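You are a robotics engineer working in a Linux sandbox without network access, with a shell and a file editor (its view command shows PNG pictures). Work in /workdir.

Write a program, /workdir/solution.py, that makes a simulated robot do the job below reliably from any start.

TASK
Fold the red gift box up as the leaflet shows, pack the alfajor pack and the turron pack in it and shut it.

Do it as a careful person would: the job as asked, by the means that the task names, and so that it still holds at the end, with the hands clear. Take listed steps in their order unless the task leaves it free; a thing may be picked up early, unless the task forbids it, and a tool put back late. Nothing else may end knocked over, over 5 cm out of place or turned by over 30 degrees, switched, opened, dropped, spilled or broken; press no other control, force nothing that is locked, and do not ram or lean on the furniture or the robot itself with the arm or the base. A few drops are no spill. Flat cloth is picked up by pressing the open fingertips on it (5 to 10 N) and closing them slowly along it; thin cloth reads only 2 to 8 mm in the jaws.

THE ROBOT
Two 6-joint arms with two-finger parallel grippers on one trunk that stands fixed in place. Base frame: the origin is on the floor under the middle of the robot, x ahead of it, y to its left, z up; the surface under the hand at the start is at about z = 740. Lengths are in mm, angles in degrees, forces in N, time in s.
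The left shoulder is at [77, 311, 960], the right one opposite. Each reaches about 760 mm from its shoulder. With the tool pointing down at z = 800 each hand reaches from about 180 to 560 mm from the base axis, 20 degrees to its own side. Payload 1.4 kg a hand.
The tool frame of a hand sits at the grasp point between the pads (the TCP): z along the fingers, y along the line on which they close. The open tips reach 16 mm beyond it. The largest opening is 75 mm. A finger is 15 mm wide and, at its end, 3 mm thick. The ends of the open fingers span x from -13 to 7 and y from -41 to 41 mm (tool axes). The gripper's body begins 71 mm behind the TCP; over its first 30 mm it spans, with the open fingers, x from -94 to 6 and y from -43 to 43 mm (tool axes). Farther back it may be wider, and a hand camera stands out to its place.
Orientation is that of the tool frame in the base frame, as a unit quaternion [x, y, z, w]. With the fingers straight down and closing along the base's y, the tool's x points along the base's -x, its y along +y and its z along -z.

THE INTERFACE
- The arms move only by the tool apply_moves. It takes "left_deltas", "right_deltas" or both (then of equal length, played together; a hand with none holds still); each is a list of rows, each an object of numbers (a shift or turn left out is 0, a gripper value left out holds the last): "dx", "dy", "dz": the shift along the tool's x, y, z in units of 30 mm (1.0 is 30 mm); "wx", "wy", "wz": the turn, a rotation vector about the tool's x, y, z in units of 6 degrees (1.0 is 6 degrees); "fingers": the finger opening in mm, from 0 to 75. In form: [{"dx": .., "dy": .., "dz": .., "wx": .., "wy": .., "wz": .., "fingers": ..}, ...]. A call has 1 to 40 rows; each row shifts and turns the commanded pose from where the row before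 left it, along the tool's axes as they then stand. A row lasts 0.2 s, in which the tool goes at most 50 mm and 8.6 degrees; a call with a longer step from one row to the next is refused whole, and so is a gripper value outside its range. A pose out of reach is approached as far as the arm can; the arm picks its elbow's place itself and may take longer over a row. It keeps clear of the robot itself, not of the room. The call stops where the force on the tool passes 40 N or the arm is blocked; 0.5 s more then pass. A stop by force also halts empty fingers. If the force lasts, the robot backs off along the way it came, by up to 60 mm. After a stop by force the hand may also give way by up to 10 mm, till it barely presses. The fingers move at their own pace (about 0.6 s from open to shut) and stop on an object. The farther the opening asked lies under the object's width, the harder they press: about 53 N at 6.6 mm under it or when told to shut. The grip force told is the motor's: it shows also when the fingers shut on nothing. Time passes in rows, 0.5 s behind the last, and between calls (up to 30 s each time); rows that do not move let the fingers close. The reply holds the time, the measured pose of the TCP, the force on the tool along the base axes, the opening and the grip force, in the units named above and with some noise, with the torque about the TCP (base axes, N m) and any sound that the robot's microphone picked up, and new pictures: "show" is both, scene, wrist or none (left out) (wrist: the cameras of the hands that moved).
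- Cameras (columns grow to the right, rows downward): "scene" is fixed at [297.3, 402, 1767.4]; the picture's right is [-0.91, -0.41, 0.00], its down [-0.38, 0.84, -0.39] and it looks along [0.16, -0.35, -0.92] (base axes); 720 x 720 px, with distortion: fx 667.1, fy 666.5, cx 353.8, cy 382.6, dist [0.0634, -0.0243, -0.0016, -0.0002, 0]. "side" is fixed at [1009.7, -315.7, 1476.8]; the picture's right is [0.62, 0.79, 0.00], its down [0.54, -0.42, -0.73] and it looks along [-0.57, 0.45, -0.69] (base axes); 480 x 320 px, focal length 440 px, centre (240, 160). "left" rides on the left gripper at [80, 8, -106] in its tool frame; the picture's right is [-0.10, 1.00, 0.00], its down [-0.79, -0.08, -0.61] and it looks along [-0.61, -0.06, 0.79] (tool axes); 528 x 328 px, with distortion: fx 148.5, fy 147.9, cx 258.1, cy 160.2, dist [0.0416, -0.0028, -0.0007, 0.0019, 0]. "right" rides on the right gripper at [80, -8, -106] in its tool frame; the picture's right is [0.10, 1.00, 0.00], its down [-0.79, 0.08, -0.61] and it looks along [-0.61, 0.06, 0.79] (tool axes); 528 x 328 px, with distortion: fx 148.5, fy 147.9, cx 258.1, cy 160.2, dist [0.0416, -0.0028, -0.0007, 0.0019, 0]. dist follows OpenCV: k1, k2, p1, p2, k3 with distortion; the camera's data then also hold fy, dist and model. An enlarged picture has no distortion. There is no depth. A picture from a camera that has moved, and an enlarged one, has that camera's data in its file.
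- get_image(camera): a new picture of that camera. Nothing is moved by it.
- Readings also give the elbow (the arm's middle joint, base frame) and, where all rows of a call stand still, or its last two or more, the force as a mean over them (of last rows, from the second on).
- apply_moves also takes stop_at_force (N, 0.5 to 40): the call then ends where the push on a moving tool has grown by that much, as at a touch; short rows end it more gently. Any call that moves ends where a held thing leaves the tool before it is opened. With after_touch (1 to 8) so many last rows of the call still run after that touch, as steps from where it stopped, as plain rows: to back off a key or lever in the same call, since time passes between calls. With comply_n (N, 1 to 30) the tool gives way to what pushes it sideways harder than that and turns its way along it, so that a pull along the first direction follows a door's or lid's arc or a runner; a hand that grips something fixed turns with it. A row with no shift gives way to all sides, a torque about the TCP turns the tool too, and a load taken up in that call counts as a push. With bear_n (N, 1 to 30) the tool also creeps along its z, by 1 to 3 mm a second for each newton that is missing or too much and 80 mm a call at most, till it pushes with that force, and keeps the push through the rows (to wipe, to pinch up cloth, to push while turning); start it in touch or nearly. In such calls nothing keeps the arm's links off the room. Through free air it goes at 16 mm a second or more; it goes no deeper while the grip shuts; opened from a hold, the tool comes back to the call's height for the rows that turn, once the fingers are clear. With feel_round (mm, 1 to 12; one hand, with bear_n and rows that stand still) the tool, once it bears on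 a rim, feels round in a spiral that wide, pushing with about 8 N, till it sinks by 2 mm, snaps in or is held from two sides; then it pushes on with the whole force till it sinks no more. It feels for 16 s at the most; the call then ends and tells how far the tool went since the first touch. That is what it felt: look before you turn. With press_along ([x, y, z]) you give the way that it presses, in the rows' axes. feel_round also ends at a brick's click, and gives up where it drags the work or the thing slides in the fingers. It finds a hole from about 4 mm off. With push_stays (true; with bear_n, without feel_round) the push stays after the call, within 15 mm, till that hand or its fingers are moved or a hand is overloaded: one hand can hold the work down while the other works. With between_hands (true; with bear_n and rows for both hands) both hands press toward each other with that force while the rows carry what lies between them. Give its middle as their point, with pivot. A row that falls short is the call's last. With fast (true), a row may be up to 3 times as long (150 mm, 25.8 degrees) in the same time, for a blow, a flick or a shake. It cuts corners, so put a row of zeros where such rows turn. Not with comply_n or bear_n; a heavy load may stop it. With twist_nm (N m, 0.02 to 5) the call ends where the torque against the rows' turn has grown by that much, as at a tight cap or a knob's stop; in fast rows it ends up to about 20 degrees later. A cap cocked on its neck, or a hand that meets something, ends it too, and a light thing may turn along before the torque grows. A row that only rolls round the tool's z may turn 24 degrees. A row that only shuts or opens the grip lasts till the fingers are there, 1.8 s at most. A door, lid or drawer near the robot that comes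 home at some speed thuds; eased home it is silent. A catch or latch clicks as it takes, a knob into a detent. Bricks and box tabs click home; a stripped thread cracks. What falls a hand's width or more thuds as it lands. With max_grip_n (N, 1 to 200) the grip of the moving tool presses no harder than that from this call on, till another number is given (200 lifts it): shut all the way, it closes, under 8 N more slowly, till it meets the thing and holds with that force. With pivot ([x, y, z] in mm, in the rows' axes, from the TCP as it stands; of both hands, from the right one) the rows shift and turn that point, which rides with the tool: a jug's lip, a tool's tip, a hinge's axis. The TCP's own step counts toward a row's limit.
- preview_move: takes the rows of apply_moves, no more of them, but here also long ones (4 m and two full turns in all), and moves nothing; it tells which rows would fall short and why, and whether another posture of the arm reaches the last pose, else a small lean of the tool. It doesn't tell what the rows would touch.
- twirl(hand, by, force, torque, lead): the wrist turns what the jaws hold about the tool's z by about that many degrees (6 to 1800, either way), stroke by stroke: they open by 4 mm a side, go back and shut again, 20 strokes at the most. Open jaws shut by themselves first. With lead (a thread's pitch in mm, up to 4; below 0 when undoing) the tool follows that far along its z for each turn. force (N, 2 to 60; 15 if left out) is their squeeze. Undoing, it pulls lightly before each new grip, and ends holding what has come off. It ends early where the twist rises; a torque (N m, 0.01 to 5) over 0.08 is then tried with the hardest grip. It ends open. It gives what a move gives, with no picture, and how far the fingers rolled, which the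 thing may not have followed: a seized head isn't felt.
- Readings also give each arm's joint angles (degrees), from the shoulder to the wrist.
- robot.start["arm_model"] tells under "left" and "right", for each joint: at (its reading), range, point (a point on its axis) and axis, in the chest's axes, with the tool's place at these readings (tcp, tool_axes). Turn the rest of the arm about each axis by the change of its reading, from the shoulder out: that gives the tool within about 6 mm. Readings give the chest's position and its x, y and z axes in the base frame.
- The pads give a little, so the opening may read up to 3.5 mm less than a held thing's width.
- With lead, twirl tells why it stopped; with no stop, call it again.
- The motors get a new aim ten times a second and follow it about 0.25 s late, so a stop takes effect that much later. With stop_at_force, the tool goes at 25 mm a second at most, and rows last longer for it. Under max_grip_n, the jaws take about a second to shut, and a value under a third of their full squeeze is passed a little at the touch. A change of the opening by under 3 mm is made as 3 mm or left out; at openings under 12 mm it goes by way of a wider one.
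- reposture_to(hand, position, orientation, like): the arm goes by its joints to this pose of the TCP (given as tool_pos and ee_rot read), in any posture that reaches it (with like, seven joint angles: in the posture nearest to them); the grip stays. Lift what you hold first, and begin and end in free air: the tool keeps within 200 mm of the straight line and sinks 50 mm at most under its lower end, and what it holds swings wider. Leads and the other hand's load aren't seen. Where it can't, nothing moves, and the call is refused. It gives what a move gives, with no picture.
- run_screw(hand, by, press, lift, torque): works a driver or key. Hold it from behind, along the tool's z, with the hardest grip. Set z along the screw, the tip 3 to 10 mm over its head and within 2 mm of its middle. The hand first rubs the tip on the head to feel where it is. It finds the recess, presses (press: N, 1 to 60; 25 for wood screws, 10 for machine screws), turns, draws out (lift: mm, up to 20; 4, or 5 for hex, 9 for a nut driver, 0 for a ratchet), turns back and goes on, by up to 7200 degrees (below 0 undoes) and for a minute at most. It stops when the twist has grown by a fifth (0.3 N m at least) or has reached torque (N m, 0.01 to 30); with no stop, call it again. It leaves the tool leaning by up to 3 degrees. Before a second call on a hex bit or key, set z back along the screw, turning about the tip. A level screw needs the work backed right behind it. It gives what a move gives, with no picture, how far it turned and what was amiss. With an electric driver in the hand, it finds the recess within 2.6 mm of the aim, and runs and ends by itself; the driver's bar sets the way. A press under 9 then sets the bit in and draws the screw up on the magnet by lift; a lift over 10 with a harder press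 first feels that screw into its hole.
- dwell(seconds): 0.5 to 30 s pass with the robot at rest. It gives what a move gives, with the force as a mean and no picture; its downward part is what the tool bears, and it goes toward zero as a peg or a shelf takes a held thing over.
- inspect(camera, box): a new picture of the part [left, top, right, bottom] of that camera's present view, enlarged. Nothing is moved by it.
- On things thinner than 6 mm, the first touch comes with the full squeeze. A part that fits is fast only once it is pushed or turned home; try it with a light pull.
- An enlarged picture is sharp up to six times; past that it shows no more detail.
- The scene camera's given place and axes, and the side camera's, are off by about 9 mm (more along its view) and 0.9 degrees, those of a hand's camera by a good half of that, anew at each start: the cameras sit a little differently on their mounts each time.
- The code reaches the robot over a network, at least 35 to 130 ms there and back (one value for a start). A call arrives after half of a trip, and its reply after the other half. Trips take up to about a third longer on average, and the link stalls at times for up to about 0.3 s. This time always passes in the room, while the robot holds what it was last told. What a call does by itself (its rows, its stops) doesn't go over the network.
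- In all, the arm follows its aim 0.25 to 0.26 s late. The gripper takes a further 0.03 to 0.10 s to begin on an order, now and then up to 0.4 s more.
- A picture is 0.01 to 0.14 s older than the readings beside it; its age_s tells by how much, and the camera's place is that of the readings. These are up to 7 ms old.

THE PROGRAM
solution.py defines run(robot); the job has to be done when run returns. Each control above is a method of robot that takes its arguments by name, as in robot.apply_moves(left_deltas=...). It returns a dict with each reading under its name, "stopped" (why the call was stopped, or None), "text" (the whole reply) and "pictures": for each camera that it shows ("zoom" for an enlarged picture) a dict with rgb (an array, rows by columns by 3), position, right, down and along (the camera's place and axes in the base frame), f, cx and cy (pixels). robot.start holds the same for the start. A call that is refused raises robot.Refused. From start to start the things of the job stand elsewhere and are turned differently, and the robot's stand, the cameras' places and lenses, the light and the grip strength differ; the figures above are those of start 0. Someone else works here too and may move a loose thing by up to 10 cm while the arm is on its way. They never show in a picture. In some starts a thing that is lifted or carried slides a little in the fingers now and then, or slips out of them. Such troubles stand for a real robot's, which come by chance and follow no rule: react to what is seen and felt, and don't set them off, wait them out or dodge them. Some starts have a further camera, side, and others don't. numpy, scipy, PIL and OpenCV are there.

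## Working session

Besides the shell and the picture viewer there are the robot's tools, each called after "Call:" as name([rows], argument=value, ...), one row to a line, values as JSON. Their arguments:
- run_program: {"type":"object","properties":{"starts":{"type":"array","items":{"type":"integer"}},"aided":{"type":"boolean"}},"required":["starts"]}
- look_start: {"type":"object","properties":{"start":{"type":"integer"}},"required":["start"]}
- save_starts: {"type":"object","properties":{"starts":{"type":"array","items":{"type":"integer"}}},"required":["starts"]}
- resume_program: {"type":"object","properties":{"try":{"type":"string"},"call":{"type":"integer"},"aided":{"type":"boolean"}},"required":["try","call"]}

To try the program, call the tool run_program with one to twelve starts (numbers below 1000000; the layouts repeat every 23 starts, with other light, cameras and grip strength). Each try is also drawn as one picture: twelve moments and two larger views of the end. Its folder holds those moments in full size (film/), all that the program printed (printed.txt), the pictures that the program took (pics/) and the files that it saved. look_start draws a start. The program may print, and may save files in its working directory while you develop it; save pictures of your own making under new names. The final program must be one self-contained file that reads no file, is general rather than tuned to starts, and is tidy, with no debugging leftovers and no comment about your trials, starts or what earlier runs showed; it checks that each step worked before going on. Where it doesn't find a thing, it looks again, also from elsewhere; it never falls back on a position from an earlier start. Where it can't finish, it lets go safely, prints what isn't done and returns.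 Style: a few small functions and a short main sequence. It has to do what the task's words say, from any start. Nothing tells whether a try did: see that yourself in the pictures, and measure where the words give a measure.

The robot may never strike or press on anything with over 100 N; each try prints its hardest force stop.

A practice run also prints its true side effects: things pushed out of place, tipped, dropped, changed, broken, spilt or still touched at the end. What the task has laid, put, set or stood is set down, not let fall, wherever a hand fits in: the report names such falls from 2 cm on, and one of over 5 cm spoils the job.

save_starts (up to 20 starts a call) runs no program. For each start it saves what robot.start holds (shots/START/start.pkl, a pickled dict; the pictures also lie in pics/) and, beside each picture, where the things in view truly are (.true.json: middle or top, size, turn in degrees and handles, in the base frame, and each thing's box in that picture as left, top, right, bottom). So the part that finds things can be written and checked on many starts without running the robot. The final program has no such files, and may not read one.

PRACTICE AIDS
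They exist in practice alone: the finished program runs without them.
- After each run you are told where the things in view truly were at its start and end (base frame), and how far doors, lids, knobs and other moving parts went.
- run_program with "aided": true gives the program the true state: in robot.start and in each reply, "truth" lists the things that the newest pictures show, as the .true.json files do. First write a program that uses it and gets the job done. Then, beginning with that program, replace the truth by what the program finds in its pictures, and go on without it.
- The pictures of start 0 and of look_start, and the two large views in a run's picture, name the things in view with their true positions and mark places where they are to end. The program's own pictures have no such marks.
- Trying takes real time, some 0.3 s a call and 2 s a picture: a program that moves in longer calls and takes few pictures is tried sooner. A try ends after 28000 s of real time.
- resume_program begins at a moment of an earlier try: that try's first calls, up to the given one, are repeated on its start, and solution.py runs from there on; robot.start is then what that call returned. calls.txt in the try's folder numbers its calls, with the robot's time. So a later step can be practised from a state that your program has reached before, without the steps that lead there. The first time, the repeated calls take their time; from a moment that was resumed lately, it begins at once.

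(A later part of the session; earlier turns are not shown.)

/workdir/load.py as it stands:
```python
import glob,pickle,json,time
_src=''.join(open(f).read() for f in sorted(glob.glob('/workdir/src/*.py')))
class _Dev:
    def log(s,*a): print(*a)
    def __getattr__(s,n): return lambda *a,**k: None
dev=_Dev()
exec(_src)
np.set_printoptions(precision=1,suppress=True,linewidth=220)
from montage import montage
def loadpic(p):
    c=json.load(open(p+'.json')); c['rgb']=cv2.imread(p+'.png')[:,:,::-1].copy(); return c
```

```bash
cd /workdir && cat src/e_fold.py
```

```text
# ---------------------------------------------------------------- bending creases

class Touch(NamedTuple):
    """A fingertip's place in the plane across a crease: out along the flat panel and up from its underside.

    The fingers point in, slope degrees below the flat panel; aside is how far that fingertip lies outside the tool's axis.
    """
    out: float
    up: float
    slope: float
    force: tuple = (0, 0)
    fingers: float = 0
    aside: float = 0


def across(job, arm, panel, offset, legs, least=0):
    """Goals for lists of touches, offset along a panel's crease. The hand leans along the crease as little as its reach allows."""
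    parent, crease, way, _ = PANELS[panel]
    frame = fold(job.box, job.angles)[parent]
    origin = place(frame, (*crease, 0) + offset * abs(np.cross(Z, way)))
    out, up = frame[:3, :3] @ way, frame[:3, 2]
    side = np.cross(up, out)
    side *= np.sign(side @ (origin - arm.shoulder))
    choices = sorted(product(range(0, 49, 12), range(least, 49, 12)), key=sum)

    def goal(touch, leans):
        lean = np.interp(touch.slope, (20, 50), leans)
        along = -cos(lean) * (cos(touch.slope) * out + sin(touch.slope) * up) + sin(lean) * side
        tip = origin + touch.out * out + (touch.up + 6 * sin(lean) * sin(touch.slope)) * up
        finger = np.sign(np.cross(side, -up) @ out) * touch.aside
        return Goal(tool(tip, along, side, finger), touch.fingers, touch.force[0] * out + touch.force[1] * up, finger)

    return within_reach(arm, ([[goal(touch, leans) for touch in leg] for leg in legs] for leans in choices))


def pushing(angle, radius, slope, force=2):
    """The shut fingertips behind a panel that is bent by this angle."""
    return Touch(radius * cos(angle) + 4 * sin(angle), radius * sin(angle) - 4 * cos(angle) + CARD / 2, slope,
                 (-force * sin(angle), force * cos(angle)))


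def hover(job, plan, height=50, eyes=()):
    """Bring the hands over the first goals that plan() gives, and follow the box if it is no longer there."""
    for _ in range(3):
        job.rig.move({arm: within_reach(arm, ([Goal(raised(goal.pose, height + by), goal.fingers) for by in (more, 0)] for more in (50, 25, 0)), 3)
                      for arm, goal in plan().items()}, FAST)
        if locate(job, eyes, [wall for wall in ("back", "front") if job.angles.get(wall, 0) > 45]) < 15:
            return
    raise Failed("the box does not stay in its place")


def let_go(job, arm, height=90):
    T = arm.true()
    job.rig.move({arm: [Goal(raised(T, 8)), Goal(raised(T, height))]})


def pinch_up(job, panel, offset, length, angle=55):
    """Bend a flat panel open with one hand: a fingertip bears down by the crease, the other grips the edge, and the hand tilts."""
    arm, width = job.rig.left, length + 10

    def astride(press, fingers):
        return Touch(length / 2 - 1, CARD / 2, 87.5, (0, -press), fingers)

    def tilted(by, fingers=length - 12):
        return Touch(-7, CARD, 87.5 + by, (0, -22 - by / 12), fingers, -length / 2 - 1.2 - 3.5 * cos(by))

    def plan():
        return across(job, arm, panel, offset, [
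            [astride(6, width)],
            [astride(6, length - 12), astride(18, length - 12)],
            [*map(tilted, (0, 2, 4, 7))],
            [*map(tilted, np.linspace(10, angle, 10))],
            [tilted(angle, width), tilted(angle, width)._replace(up=25, force=(0, 0))]])

    hover(job, lambda: {arm: plan()[0][0]}, 30, [arm])
    press(job, {arm: plan()[0][0]}, 0)
    _, *bend, release = plan()
    for leg in bend:
        job.rig.move({arm: leg}, SLOW, max_grip_n=11)
    held = arm.opening > length - 7.5
    dev.zoom(job.rig, arm.true()[:3, 3], 120)  #D
    job.rig.move({arm: release}, max_grip_n=200)
    let_go(job, arm, 60)
    if not held:
        raise Failed(f"the {panel} slipped off the fingertip")
    job.angles[panel] = 26


def crease(job, arm, path, back, seconds=6):
    """Push a panel along the path, give its crease time to set, and ease off along the way back."""
    job.rig.move({arm: path}, 15)
    dev.zoom(job.rig, job.box[:3, 3], 260)  #D
    job.rig.wait(seconds)
    job.rig.move({arm: back})


def loosen_front(job):
    park(job, job.rig.right)
    pinch_up(job, "front", -25, 65)


def loosen_flap(job):
    pinch_up(job, "flap", 0, 57.4)


def raise_back_wall(job):
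    """The right hand holds the floor down. The left swings the lid up taut by its flap, then pushes the wall itself over."""
    left, right = job.rig.arms

    def holding():
        return across(job, right, "front", 0, [[Touch(-34, CARD + 2, 46, (0, -16))]])[0][0]

    def by_flap(angle, pull=0, fingers=0, depth=33):
        slope = max(38, angle - 14)
        return Touch(180 * cos(angle) + depth * cos(slope), 180 * sin(angle) + depth * sin(slope) + CARD / 2, slope,
                     (pull * cos(angle), pull * sin(angle)), fingers)

    def plan():
        return across(job, left, "back", 0, [
            [by_flap(0, 0, 44, 70), by_flap(0, 0, 44), by_flap(0)],
            [by_flap(angle, 4.5) for angle in range(5, 106, 10)],
            [by_flap(90, 2), by_flap(75, 1), by_flap(62), by_flap(62, 0, 40), by_flap(60, 0, 40, 80)]])

    hover(job, lambda: {right: holding(), left: plan()[0][0]})
    press(job, {right: holding()})
    grip, swing, back = plan()
    job.rig.move({left: grip})
    if left.opening < 1:
        raise Failed("the flap is not between the fingers")
    crease(job, left, swing, back, 3)
    arc = [pushing(angle, 55, slope, 3) for angle, slope in ((50, 14), (65, 20), (80, 32), (95, 44), (110, 48), (125, 52), (140, 55))]
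    under, push, back = across(job, left, "back", 0, [
        [Touch(215, 165, 35), Touch(150, 85, 15), Touch(60, 40, 14)], arc, arc[-2:2:-1] + [Touch(20, 58, 40), Touch(150, 110, 50)]])
    job.rig.move({left: under})
    crease(job, left, push, back)
    job.angles.update(back=80, flap=0)
    locate(job, free=["back", "lid", "flap"])
    let_go(job, right)
    if job.angles["back"] < 60:
        raise Failed("the back wall does not stand")


def raise_front_wall(job):
    left, right = job.rig.arms

    def holding():
        return Goal(resting(job.box @ tool((-25, 21, 0), (sin(18), 0, -cos(18)), X), 0, CARD), 0, -14 * Z)

    arc = [pushing(angle, 52, 48, 1 + angle / 50) for angle in range(20, 141, 15)]
    above, push, back = across(job, right, "front", -25, [
        [Touch(80, 60, 48)], [Touch(80, 35, 48), Touch(77, 5, 48), Touch(54, 5, 48)] + arc, arc[-3:2:-2] + [Touch(60, 70, 48)]])
    job.rig.move({left: [Goal(job.box @ tool(tip, X - Z, X)) for tip in ((30, 230, 260), (30, 0, 260))]}, FAST)
    job.rig.move({left: [Goal(raised(holding().pose, 30))], right: above}, FAST)
    press(job, {left: holding()})
    crease(job, right, push, back)
    job.angles["front"] = 82
    locate(job, free=["front"])
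    if job.angles["front"] < 65:
        raise Failed("the front wall does not stand")
    let_go(job, left, 200)
    park(job, right)


# ---------------------------------------------------------------- ears and side walls

def outward(arm):
    """The side of the box, along its x, that is this arm's once the lid stands away from the robot."""
    return -arm.side


def by_front_wall(job, course, seconds=0):
    """Grip the front wall with the left hand and take the box along the two lists of poses that course() gives, resting between them."""
    arm = job.rig.left

    def legs(lean):
        grip = fold(np.eye(4), job.angles)["front"] @ tool((-24, -98, CARD / 2), (sin(lean), cos(lean), 0), X)
        there, back = course()
        end = (there + back)[-1]
        return [[Goal(job.box @ grip @ pose(-45 * Z), 36), Goal(job.box @ grip, 36), Goal(job.box @ grip, 0)],
                [Goal(box @ grip, 0) for box in there],
                [Goal(box @ grip, 0) for box in back]
                + [Goal(end @ grip, 30), Goal(end @ grip @ pose(-45 * Z), 30), Goal(end @ pose(-40 * Y) @ grip @ pose(-60 * Z), 30)]]

    def plan():
        return within_reach(arm, map(legs, (0, 15, 30, 45, -15)))

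    hover(job, lambda: {arm: plan()[0][0]}, 0, [arm])
    (grip, there, back), end = plan(), sum(course(), [])[-1]
    job.rig.move({arm: grip})
    if arm.opening < 1:
        raise Failed("the front wall is not between the fingers")
    crease(job, arm, there, back, seconds)
    job.box = end


def sliding(start, target):
    turn = wrap(yaw_of(target) - yaw_of(start))
    return [on_table(*(start + k * (target - start))[:2, 3], yaw_of(start) + k * turn) for k in np.linspace(0, 1, 8)]


def rolling(box, side):
    """Poses that tip the box onto a flat side wall, which bends that wall's crease, and poses that set it back."""
    poses = [box @ about((side * 93.2, 0, 0), side * angle * Y) for angle in range(0, 61, 10)]
    return poses, poses[::-1]


def station(job, y, room):
    """A place for the box with its lid away from the robot, at least this far from what lies to the right."""
    return on_table(min(max(410, job.near + 85), job.far - 235), max(y, job.right + room), -80)


def turn_box(job):
    def course():
        target = station(job, 130, 250)
        aside = on_table(*target[:2, 3], yaw_of(job.box))
        return sliding(job.box, aside)[1::3] + sliding(aside, target), []

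    by_front_wall(job, course, 0.5)
    park(job, job.rig.left)


def fold_ears(job, arm, helper):
    """Sweep both ears of the arm's side in, while the helper pins the other side wall to the table."""
    s = outward(arm)
    side = arm.name
    ears = ("front", 1, 58, 0.12), ("back", -1, 38, 0.5)

    def sweep(wall, toward, slope, forward):
        ear = f"{side} {wall} ear"

        def behind(angle, out=0, gap=3, force=1):
            """Late in the sweep the fingertip slides down the ear, so that it does not push the wall back."""
            frame = fold(job.box, {**job.angles, ear: angle})[ear]
            tip = place(frame, (s * (135 + out), -toward * np.interp(angle, (70, 138), (97, 80)), -gap))
            along = job.box[:3, :3] @ (-s * cos(slope), forward, -sin(slope))
            return Goal(tool(tip, along, Z), 0, force * frame[:3, 2])

        return ([behind(0, 30, 16, 0), behind(0, 2, 16, 0), behind(0, 2), *map(behind, np.linspace(12, 138, 10))],
                [behind(105), behind(75, 0, 12, 0), behind(60, 5, 50, 0)])

    def holding():
        return pressing(helper, place(job.box, (-s * 185, -10, 0)), -14 * Z)

    hover(job, lambda: {arm: sweep(*ears[0])[0][0], helper: holding()}, 30, [arm])
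    press(job, {helper: holding()})
    for wall, *how in ears:
        crease(job, arm, *sweep(wall, *how), 4)
        job.angles[f"{side} {wall} ear"] = 78
    let_go(job, helper, 60)
    locate(job, [arm], [f"{side} front ear", f"{side} back ear"])
    let_go(job, arm, 60)


def fold_left_ears(job):
    fold_ears(job, job.rig.left, job.rig.right)


def fold_right_ears(job):
    fold_ears(job, job.rig.right, job.rig.left)
    park(job, job.rig.right)


def side_legs(job, arm, offset=-8, least=36):
    """Goals to get under a side wall, to push it up and roll its inner wall over, to squeeze that home, and to let go."""
    def fork(top, roll, reach, force=0):
        """One fingertip behind the outer wall, the other on the inner wall; that and the narrow top are rolled over by these angles."""
        inward = 6.8 * sin(top) + reach * sin(roll) - 1.5 * cos(roll) + 3
        up = 66.6 + 6.8 * cos(top) + reach * cos(roll) + 1.5 * sin(roll)
        low = min(52, up - 0.5)
        span = np.hypot(inward, up - low)
        return Touch(3, low, np.degrees(np.arctan2(inward, up - low)), (0, -force), span, span / 2)

    home = fork(90, 180, 50)._replace(fingers=0)
    side_legs.touches = [
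        [Touch(148, 40, 34), Touch(135, 32, 33), Touch(105, 24, 28), Touch(75, 22, 24)],
        [Touch(62, 24, 24), pushing(35, 62, 23), pushing(48, 62, 20), pushing(62, 60, 17), pushing(74, 56, 14), pushing(86, 52, 10, 1),
         Touch(3, 52, 10, (0, 0), 36, 18), *(fork(roll / 2, roll, 57 - roll / 4) for roll in range(15, 91, 15))],
        [fork(70, 90, 22, 2), fork(90, 100, 13, 4), fork(105, 118, 13, 5), fork(105, 138, 20, 4), fork(100, 152, 34, 3), fork(95, 156, 54, 3), home, home],
        [home._replace(fingers=30), home._replace(fingers=30, up=100)]]
    return across(job, arm, arm.name + " outer", offset, side_legs.touches, least)


def set_side(job, arm, top, inner):
    side = arm.name
    job.angles.update({f"{side} {part}": 90 for part in ("outer", "front ear", "back ear")}, **{side + " top": top, side + " inner": inner})


def squeeze_home(job, arm, home, release):
    said = ""
    for goal in home:
        said += job.rig.move({arm: [goal]}, 6, max_grip_n=25)
        dev.saw(job.rig.robot.inspect(camera="left", box=[200, 20, 340, 130]))  #D
    def leaning(y, z, lean, fingers, force=0):
        return Goal(job.box @ tool((outward(arm) * 89.8, y, z), (0, sin(lean), -cos(lean)), Y), fingers, -force * Z)

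    for grip, goal in ((200, home[-1]), (3, home[-1]), (3, leaning(24, 14, 48, 0, 4)), (3, leaning(24, 12, 48, 0, 10)), (3, leaning(24, 10, 48, 0, 20)),
                       (25, leaning(24, 10, 48, 13, 20)), (200, leaning(24, 10, 48, 0, 20))):
        if "click" not in said:
            said += job.rig.move({arm: [goal, goal, goal]}, 5, max_grip_n=grip)
            dev.saw(job.rig.robot.inspect(camera="left", box=[200, 10, 340, 130]))  #D
    job.rig.move({arm: release}, max_grip_n=200)
    dev.snap(job.rig, "left")  #D
    set_side(job, arm, 90, 90)
    if "click" not in said:
        raise Failed("the tabs did not click")


def draw_upright(job, *walls):
    """The left hand lays a finger's long edge on the top corner of each wall's left ear and draws it in; it keeps hold of the last."""
    arm = job.rig.left

    def on_ear(wall, angle, lift=0, force=0):
        side = 1 if wall == "back" else -1
        corner = -94, side * (43 + 60.7 * cos(angle) - 30.3 * sin(angle)), CARD / 2 + 60.7 * sin(angle) + 30.3 * cos(angle) + lift
        return Goal(job.box @ tool(corner, (cos(41), 0.1, -sin(41)), -Z) @ pose((40, 0, 39)), 20, -force * Z)

    above = [Goal(job.box @ tool((-115, -20, 170), (cos(45), 0, -sin(45)), bulge), 20) for bulge in (Z, -Z)]
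    job.rig.move({arm: above + [on_ear("front", 80, 25)]}, FAST)
    for wall in walls:
        start = job.angles[wall]
        job.rig.move({arm: [Goal(raised(arm.true(), 12)), on_ear(wall, start, 14), on_ear(wall, start), on_ear(wall, start, 0, 10)]}, 12)
        dev.snap(job.rig, "left")  #D
        job.rig.move({arm: [on_ear(wall, angle, 0, 10) for angle in np.linspace(start, 96, 7)]})
        dev.snap(job.rig, "left")  #D
        job.angles[wall] = 80
    return above[::-1]


def close_right_side(job):
    rig = job.rig
    left, right = rig.arms

    def holding(back=0):
        return Goal(resting(job.box @ tool((-20, 0, 0), (sin(36), 0, -cos(36)), X), 0, CARD) @ pose(-back * Z), 0, -14 * Z * (not back))

    away = draw_upright(job, "back")
    let_go(job, left, 25)
    rig.move({left: away}, FAST)
    by_front_wall(job, lambda: rolling(job.box, 1), 3)
    job.angles["right outer"] = 29
    hover(job, lambda: {right: side_legs(job, right)[0][0], left: holding(80)}, 10, [right])
    under, over, home, release = side_legs(job, right)
    rig.move({right: under})
    press(job, {left: holding()})
    rig.move({right: over}, 12)
    dev.zoom(job.rig, job.box[:3, 3], 200)  #D
    set_side(job, right, 50, 35)
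    rig.move({left: [Goal(raised(holding(back).pose, 6)) for back in (1, 90)]})
    draw_upright(job, "front", "back")


def lock_right_side(job):
    rig = job.rig
    left, right = rig.arms
    under, over, home, release = side_legs(job, right)
    home, release = across(job, right, "right outer", 24, side_legs.touches[2:], 48)
    home = across(job, right, "right outer", 24, [side_legs.touches[1][-1:]], 48)[0] + home
    squeeze_home(job, right, home, release)
    let_go(job, left)
    park(job, right)
    locate(job, [left], ["back", "front"])


def close_left_side(job):
    """The right hand holds the box by the side that is done."""
    rig = job.rig
    left, right = rig.arms

    def course():
        target = station(job, 60, 160)
        over, back = rolling(target, -1)
        return sliding(job.box, target)[1::2] + over, back

    def on_wall(height, fingers, force=0):
        return Goal(job.box @ tool((89.8, -12, height), (0, sin(33), -cos(33)), Y), fingers, -force * Z)

    by_front_wall(job, course, 3)
    job.angles["left outer"] = 29
    hover(job, lambda: {left: side_legs(job, left)[0][0], right: on_wall(80, 40)}, 10, rig.arms)
    under, over, home, release = side_legs(job, left)
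    rig.move({left: under, right: [on_wall(80, 40), on_wall(44, 40), on_wall(44, 0), on_wall(44, 0, 8)]})
    rig.move({left: over}, 12)
    squeeze_home(job, left, home, release)
    rig.move({right: [on_wall(44, 36), on_wall(130, 36)]})
    park(job, *rig.arms)
    locate(job, [], ["back", "front"])
```

```bash
cd /workdir && cat src/b_vis.py fake.py t11.py ed.py lg.sh
```

```text
# ---------------------------------------------------------------- seeing

class View:
    """A picture with its camera's lens and stated pose."""

    def __init__(self, picture):
        self.rgb = cv2.GaussianBlur(np.asarray(picture["rgb"], np.float32), (0, 0), 0.6)
        r, g, b = np.moveaxis(self.rgb, 2, 0)
        self.red = (r - g) / (r + g + 20)
        self.warm = (r - b) / (r + b + 20)
        self.card = np.where(self.red > 0.28, 1.0, np.where(self.red > 0.03, -1.0, 0.0))  # 0 where the grey robot may hide it
        self.focal = np.array([picture["f"], picture.get("fy", picture["f"])])
        self.centre = np.array([picture["cx"], picture["cy"]])
        self.dist = picture.get("dist", np.zeros(5))
        self.pose = pose(picture["position"])
        self.pose[:3, :3] = Rotation.from_matrix(np.c_[picture["right"], picture["down"], picture["along"]]).as_matrix()

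    def project(self, points):
        d = (np.asarray(points, float) - self.pose[:3, 3]) @ self.pose[:3, :3]
        x, y = np.moveaxis(d[..., :2] / np.maximum(d[..., 2:], 1), -1, 0)
        k1, k2, p1, p2, k3 = self.dist
        r2 = np.minimum(x * x + y * y, 6)
        k = 1 + k1 * r2 + k2 * r2 ** 2 + k3 * r2 ** 3
        bent = [x * k + 2 * p1 * x * y + p2 * (r2 + 2 * x * x), y * k + p1 * (r2 + 2 * y * y) + 2 * p2 * x * y]
        return self.centre + self.focal * np.stack(bent, -1)

    def cover(self, frames):
        """The pixels that the card would cover."""
        mask = np.zeros(self.red.shape, np.float32)
        for name, outline in OUTLINES.items():
            ring = np.linspace(outline, np.roll(outline, -1, 0), 6, axis=1).reshape(-1, 3)
            pixels = np.clip(self.project(face(self, frames[name], ring)), -2000, 2000)
            cv2.fillPoly(mask, [np.int32(pixels * 16)], 1, shift=4)
        return mask


def sample(image, pixels):
    return map_coordinates(image, [pixels[..., 1], pixels[..., 0]], order=1, cval=np.nan)


def face(view, frame, points):
    """Points of a panel, on the face that the camera sees."""
    normal = frame[:3, 2]
    return place(frame, points) + normal * CARD / 2 * np.sign((view.pose[:3, 3] - place(frame, points[0])) @ normal)


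def rim_points(outline, spacing=5):
    """Points along a panel's edges, each with the way along the edge and the way out of the panel."""
    rows = []
    for a, b in zip(outline, np.roll(outline, -1, 0)):
        along, out = unit(b - a), np.cross(unit(b - a), Z)
        out *= np.sign(out @ (a - outline.mean(0)))
        rows += [(a + along * s, along, out) for s in np.arange(3, np.linalg.norm(b - a) - 2.9, spacing)]
    return np.array(rows)


RIMS = {name: rim_points(outline) for name, outline in OUTLINES.items()}


def rim_pixels(view, frames, shift=None):
    """The picture's places of all rim points; shift moves them a millimetre along (1) or out of (2) their edge."""
    return view.project(np.concatenate(
        [face(view, frames[name], rim[:, 0] + (rim[:, shift] if shift else 0)) for name, rim in RIMS.items()]))


def find_edges(view, frames, reach):
    """For the rim points on the card's silhouette: where red ends, looking across the edge by reach pixels."""
    at = rim_pixels(view, frames)
    across = (rim_pixels(view, frames, 1) - at)[:, ::-1] * (1, -1)
    across /= np.linalg.norm(across, axis=1, keepdims=True) + 1e-9
    across *= np.sign(((rim_pixels(view, frames, 2) - at) * across).sum(1, keepdims=True))
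    cover = view.cover(frames)
    free = (sample(cover, at + 2.5 * across) < 0.2) & (sample(cover, at + 5 * across) < 0.2)
    offsets = np.arange(-reach - 2, reach + 2.1, 0.5)
    line = at[:, None] + offsets[:, None] * across[:, None]
    red, warm = sample(view.red, line), sample(view.warm, line)
    drop = np.nan_to_num(red[:, :-8] - red[:, 8:]) * (red[:, :-8] > 0.25) * (red[:, 8:] < 0.25) * (warm[:, 8:] > 0.06)
    window = drop.argmax(1)[:, None] + np.arange(8)
    slope = np.take_along_axis(np.nan_to_num(red[:, :-1] - red[:, 1:]), window, 1).clip(1e-4) ** 2
    found = ((offsets[window] + 0.25) * slope).sum(1) / slope.sum(1)
    return at + found[:, None] * across, across, free & (drop.max(1) > 0.15)


def fit_edges(views, model, x, spread, reaches=(14, 7, 3, 2)):
    """Adjust x, held near its start by spread, till the card's outline fits the views.

    model(x) gives the panels' frames and may set the views' poses. Returns x and the edge points that fit in each view.
    """
    def misses(x):
        frames = model(x)
        return [((rim_pixels(view, frames) - at) * across).sum(1)[ok] for view, (at, across, ok) in zip(views, edges)]

    start = np.array(x, float)
    for reach in reaches:
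        frames = model(x)
        edges = [find_edges(view, frames, reach) for view in views]
        soft = reach / 5

        def cost(x):
            miss = np.concatenate(misses(x))
            return np.r_[np.sign(miss) * soft * np.sqrt(np.log1p((miss / soft) ** 2)), (x - start) / spread]

        x = least_squares(cost, x, x_scale=spread, max_nfev=12).x
    return x, [int((abs(miss) < 1).sum()) for miss in misses(x)]


GRID = 4.0
PLAN = np.stack(np.meshgrid(np.arange(0, 1000, GRID), np.arange(-600, 700, GRID), indexing="ij"), -1)


def from_above(view, image, height=0):
    """The image laid out over PLAN, at a height above the table."""
    return sample(image, view.project(np.dstack([PLAN, np.full(PLAN.shape[:2], TABLE + height)])))


def best_match(evidence, outlines_at, yaws):
    """The pose on the table at which some outlines hold the most evidence; outlines_at(yaw) gives them about the origin."""
    best = (-np.inf, None)
    for yaw in yaws:
        shape = np.zeros((201, 201), np.float32)
        for outline in outlines_at(yaw):
            cv2.fillPoly(shape, [np.int32(outline[:, 1::-1] / GRID + 100.5)], 1)
        score = fftconvolve(evidence, shape[::-1, ::-1], "same")
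        if score.max() > best[0]:
            best = (score.max(), on_table(*PLAN[np.unravel_index(score.argmax(), score.shape)], yaw))
    return best[1]


def match_box(view, near, angles, yaws):
    """Roughly where the box stands, from the red that a view shows; near is a first guess, for the perspective."""
    def outlines_at(yaw):
        frames, eye = fold(on_table(*near[:2, 3], yaw), angles), view.pose[:3, 3]
        rays = [place(frames[name], outline) - eye for name, outline in OUTLINES.items()]
        return [eye + ray * (TABLE - eye[2]) / ray[:, 2:] - near[:3, 3] for ray in rays]

    return best_match(np.nan_to_num(from_above(view, view.card)), outlines_at, yaws)


def match_angles(views, box, angles, free):
    """Roughly how far the free creases are bent, from the red that the views show."""
    def merit(name, angle):
        frames = fold(box, {**angles, name: angle})
        return sum((view.cover(frames) * view.card).sum() for view in views) - 2 * abs(angle - angles.get(name, 0))

    for name in free:
        angles = {**angles, name: max(range(0, 121, 4), key=lambda angle: merit(name, angle))}
    return angles


def find_blank(view):
    """The flat blank's pose as this view has it, and the camera's true pose beside it."""
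    box = match_box(view, on_table(0, 0, 0), {}, range(0, 360, 4))
    frames, stated = fold(box, {}), view.pose

    def model(x):
        view.pose = stated @ pose(x[:3], x[3:])
        return frames

    _, (points,) = fit_edges([view], model, np.zeros(6), np.array([30, 30, 30, 6, 6, 6]))
    seen, view.pose = view.pose, stated
    return (box, seen) if points > 80 else (None, None)


def free_room(view, box):
    """The bare table round the flat blank: its near edge (x), its far end (x) and its right end (y)."""
    card = from_above(view, view.cover(fold(box, {}))) > 0
    beside = cv2.dilate(np.uint8(card), np.ones((15, 15))).astype(bool) & ~card
    red, warm = from_above(view, view.red), from_above(view, view.warm)
    other = (abs(red - np.nanmedian(red[beside])) > 0.07) | (abs(warm - np.nanmedian(warm[beside])) > 0.09)
    other = cv2.morphologyEx(np.uint8(other & ~card), cv2.MORPH_OPEN, np.ones((3, 3)))
    xs, ys = PLAN[:, 0, 0], PLAN[0, :, 1]
    x, y, _ = place(box, (0, 50, 0))
    near = max(xs[(xs < x) & (other[:, abs(ys - y + 100) < 300].mean(1) > 0.35)], default=x - 200)
    far = min(xs[(xs > x + 150) & (other[:, abs(ys - y - 50) < 200].mean(1) > 0.08)], default=x + 250)
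    right = max(ys[(ys < y - 150) & (other[(xs > near + 30) & (xs < far - 50)].sum(0) > 5)], default=y - 250)
    return near, far, right
# offline dry run: ideal robot; per call: joint room, wrist x, wrist gap, gripper gap, lowest body point, panels touched
exec(open('load.py').read())
from scipy.spatial import cKDTree
def _box(x0,x1,y0,y1,z0,z1,d=5):
    g=np.stack(np.meshgrid(*[np.linspace(a,b,max(2,int(abs(b-a)/d)+1)) for a,b in((x0,x1),(y0,y1),(z0,z1))],indexing='ij'),-1)
    m=np.ones(g.shape[:3],bool); m[1:-1,1:-1,1:-1]=False; return g[m]
_BODY=np.concatenate([_box(-95,7,-47,47,-86,-60),_box(75,101,-21,21,-134,-106),_box(-14,75,-4,4,-128,-120),
    np.array([(-44+30*cos(a),30*sin(a),z) for a in range(0,360,12) for z in range(-170,-86,6)])])
_ZS=np.arange(16,-60,-3.)
_FING=np.array([(x,y,z) for z in _ZS for x in np.linspace(np.interp(-z,(-16,35,50),(-5,-50,-95)),7,int(4+(16-z)/4)) for y in(0,np.interp(-z,(-16,10,50),(2.5,7.5,27)))])
def gripper_points(w):
    F=_FING.copy(); F[:,1]=np.minimum(47,F[:,1]+w/2); return np.concatenate([F,F*(1,-1,1),_BODY])
_SPH=np.array([(cos(a)*cos(b),sin(a)*cos(b),sin(b)) for a in range(0,360,15) for b in range(-75,76,15)])
class Fake:
    class Refused(Exception): pass
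    def __init__(s):
        s.T={}; s.w={'left':75,'right':75}; s.track=[]; s.t=0; s.n=0
        for h,sd in(('left',1),('right',-1)): s.T[h]=Arm(h,sd).parked().pose
        s.start=s.reply()
    def reply(s):
        r=dict(text='click',stopped=None,clock=s.t)
        for h in s.T:
            r[h+'_tool_pos']=s.T[h][:3,3]; r[h+'_ee_rot']=Rotation.from_matrix(s.T[h][:3,:3]).as_quat(); r[h+'_contact_force']=[0,0,0]; r[h+'_gripper_width']=max(s.w[h],s.held); r[h+'_grasp_force']=0
        return r
    held=2
    def apply_moves(s,fast=False,**kw):
        import inspect
        rows={h:kw[h+'_deltas'] for h in s.T if h+'_deltas' in kw}; s.n+=1
        who='/'.join(f.function for f in inspect.stack()[2:5][::-1] if f.function not in('trial','<module>'))+':'+''.join(h[0] for h in rows)
        for i in range(len(next(iter(rows.values())))):
            for h,R in rows.items():
                g=lambda *k: np.array([R[i].get(a,0) for a in k]); d,t=g('dx','dy','dz')*30,g('wx','wy','wz')*6
                assert np.linalg.norm(d)<(150 if fast else 50) and np.linalg.norm(t)<(25.8 if fast else 8.6),(d,t)
                T0=s.T[h]; s.T[h]=s.T[h]@pose(d,t); s.w[h]=R[i].get('fingers',s.w[h]) if kw.get('max_grip_n',200)>15 else max(R[i].get('fingers',s.w[h]),s.hold(h))
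            s.t+=.2; s.track.append((s.n,who,dict(s.T),dict(s.w),s.job.box,dict(s.job.angles)))
        s.t+=.5; return s.reply()
    def hold(s,h): return min(s.w[h],66)
    def dwell(s,seconds): s.t+=seconds; return s.reply()
def locate(job,arms=(),free=()):
    for k in free: job.angles.setdefault(k,0)
    return 0
dev.log=lambda *a:None
_press=press
def press(job,goals,height=CARD):
    d={a:a.drop for a in goals}; _press(job,goals,height)
    for a in goals: a.drop=0
def touched(P,box,angles):
    out=set()
    for name,F in fold(box,angles).items():
        if name is None: continue
        q=place(inv(F),P); q=q[abs(q[:,2]-1.5)<3]; c=OUTLINES[name][:,:2].astype(np.float32)
        q=q[(q[:,:2]>c.min(0)).all(1)&(q[:,:2]<c.max(0)).all(1)]
        if any(cv2.pointPolygonTest(c,(float(x),float(y)),False)>0 for x,y,_ in q): out.add(''.join(w[0] for w in name.split()[:-1]).upper()+name.split()[-1])
    return out
def report(job,verbose=False):
    F=job.rig.robot; out={}; hits={}; names={}; last=None
    for n,who,T1,w,box,angles in F.track:
      for k in((.33,.67,1) if verbose and last else(1,)):
        T={h:last[h]@pose(*[k*v for v in step(last[h],T1[h])]) if last else T1[h] for h in T1}
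        W={};G={};A={}
        for a in job.rig.arms:
            q=a.joints(T[a.name]); fr=a.chain(q); W[a.name]=np.linspace(fr[3][:3,3],fr[4][:3,3],5); G[a.name]=place(T[a.name],gripper_points(w[a.name]))
            A[a.name]=(np.concatenate([W[a.name][::2],np.linspace(fr[2][:3,3],fr[3][:3,3],6)])[:,None]+42*_SPH).reshape(-1,3)
        row=[min(np.minimum(a.joints(T[a.name])-LIMITS[0],LIMITS[1]-a.joints(T[a.name])).min() for a in job.rig.arms),
             min(W[h][-1,0] for h in W),min(G[h][G[h][:,2]<930][:,0].min(initial=300) for h in W),np.linalg.norm(W['left'][:,None]-W['right'][None],axis=2).min(),
             min(99,cKDTree(np.r_[G['left'][::3],A['left']]).query(np.r_[G['right'][::3],A['right']],distance_upper_bound=99)[0].min()),min(G[h][2*len(_FING):,2].min() for h in W)-TABLE]
        out[n]=np.minimum(out.get(n,1e9),row); names[n]=who
        if verbose:
            for h in W:
                if h[0] in who.split(':')[1]: hits.setdefault(n,set()).update(h[0]+'.'+x for x in touched(np.r_[G[h][np.r_[_FING[:,2],_FING[:,2],_BODY[:,2]]<0],A[h]],box,angles))
      last=T1
    if verbose:
        for n,r in out.items():
            if verbose>1 or hits.get(n) or (r<(8,200,145,150,12,8)).any(): print('   ',n,names[n],r.round().astype(int),*sorted(hits.get(n,())))
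    A=np.array(list(out.values())); return f'room,wristx,gripx,wristgap,gripgap,bodyz {A.min(0).round().astype(int)} at {np.array(list(out))[A.argmin(0)]} t={F.t:.0f}'
def trial(box,angles,*steps,verbose=False,room=None):
    job=Job(Fake()); job.rig.robot.job=job; job.box=box; job.angles=dict(angles); job.near,job.far,job.right=room or (box[0,3]-125,box[0,3]+245,box[1,3]-165)
    try:
        for s in steps: s(job)
    except Failed as e: print('FAILED',s.__name__,e)
    print(box[:2,3],job.right,report(job,verbose)); return job
exec(open('fake.py').read())
A={'back':77,'front':77,**{f'{s} {w} ear':80 for s in('left','right') for w in('front','back')}}
trial(on_table(413,125,-80),A,close_right_side,close_left_side,verbose=1,room=(300,700,-240))
def sub(f,a,b):
    f=f if '/' in f or f.endswith('.py') else [x for x in __import__('glob').glob('/workdir/src/*.py') if x.split('/')[-1][0]==f][0]
    s=open(f).read(); assert s.count(a)==1,(f,a,s.count(a)); open(f,'w').write(s.replace(a,b))
#!/bin/bash
# lg.sh [grep-v pattern]: log of the newest run dir
d=$(ls -d /workdir/runs/* | tail -1); echo $d $(date +%T); grep -v -E "${1:-^$}" $d/log.txt | cut -c1-230 | sed 's/  */ /g'
```

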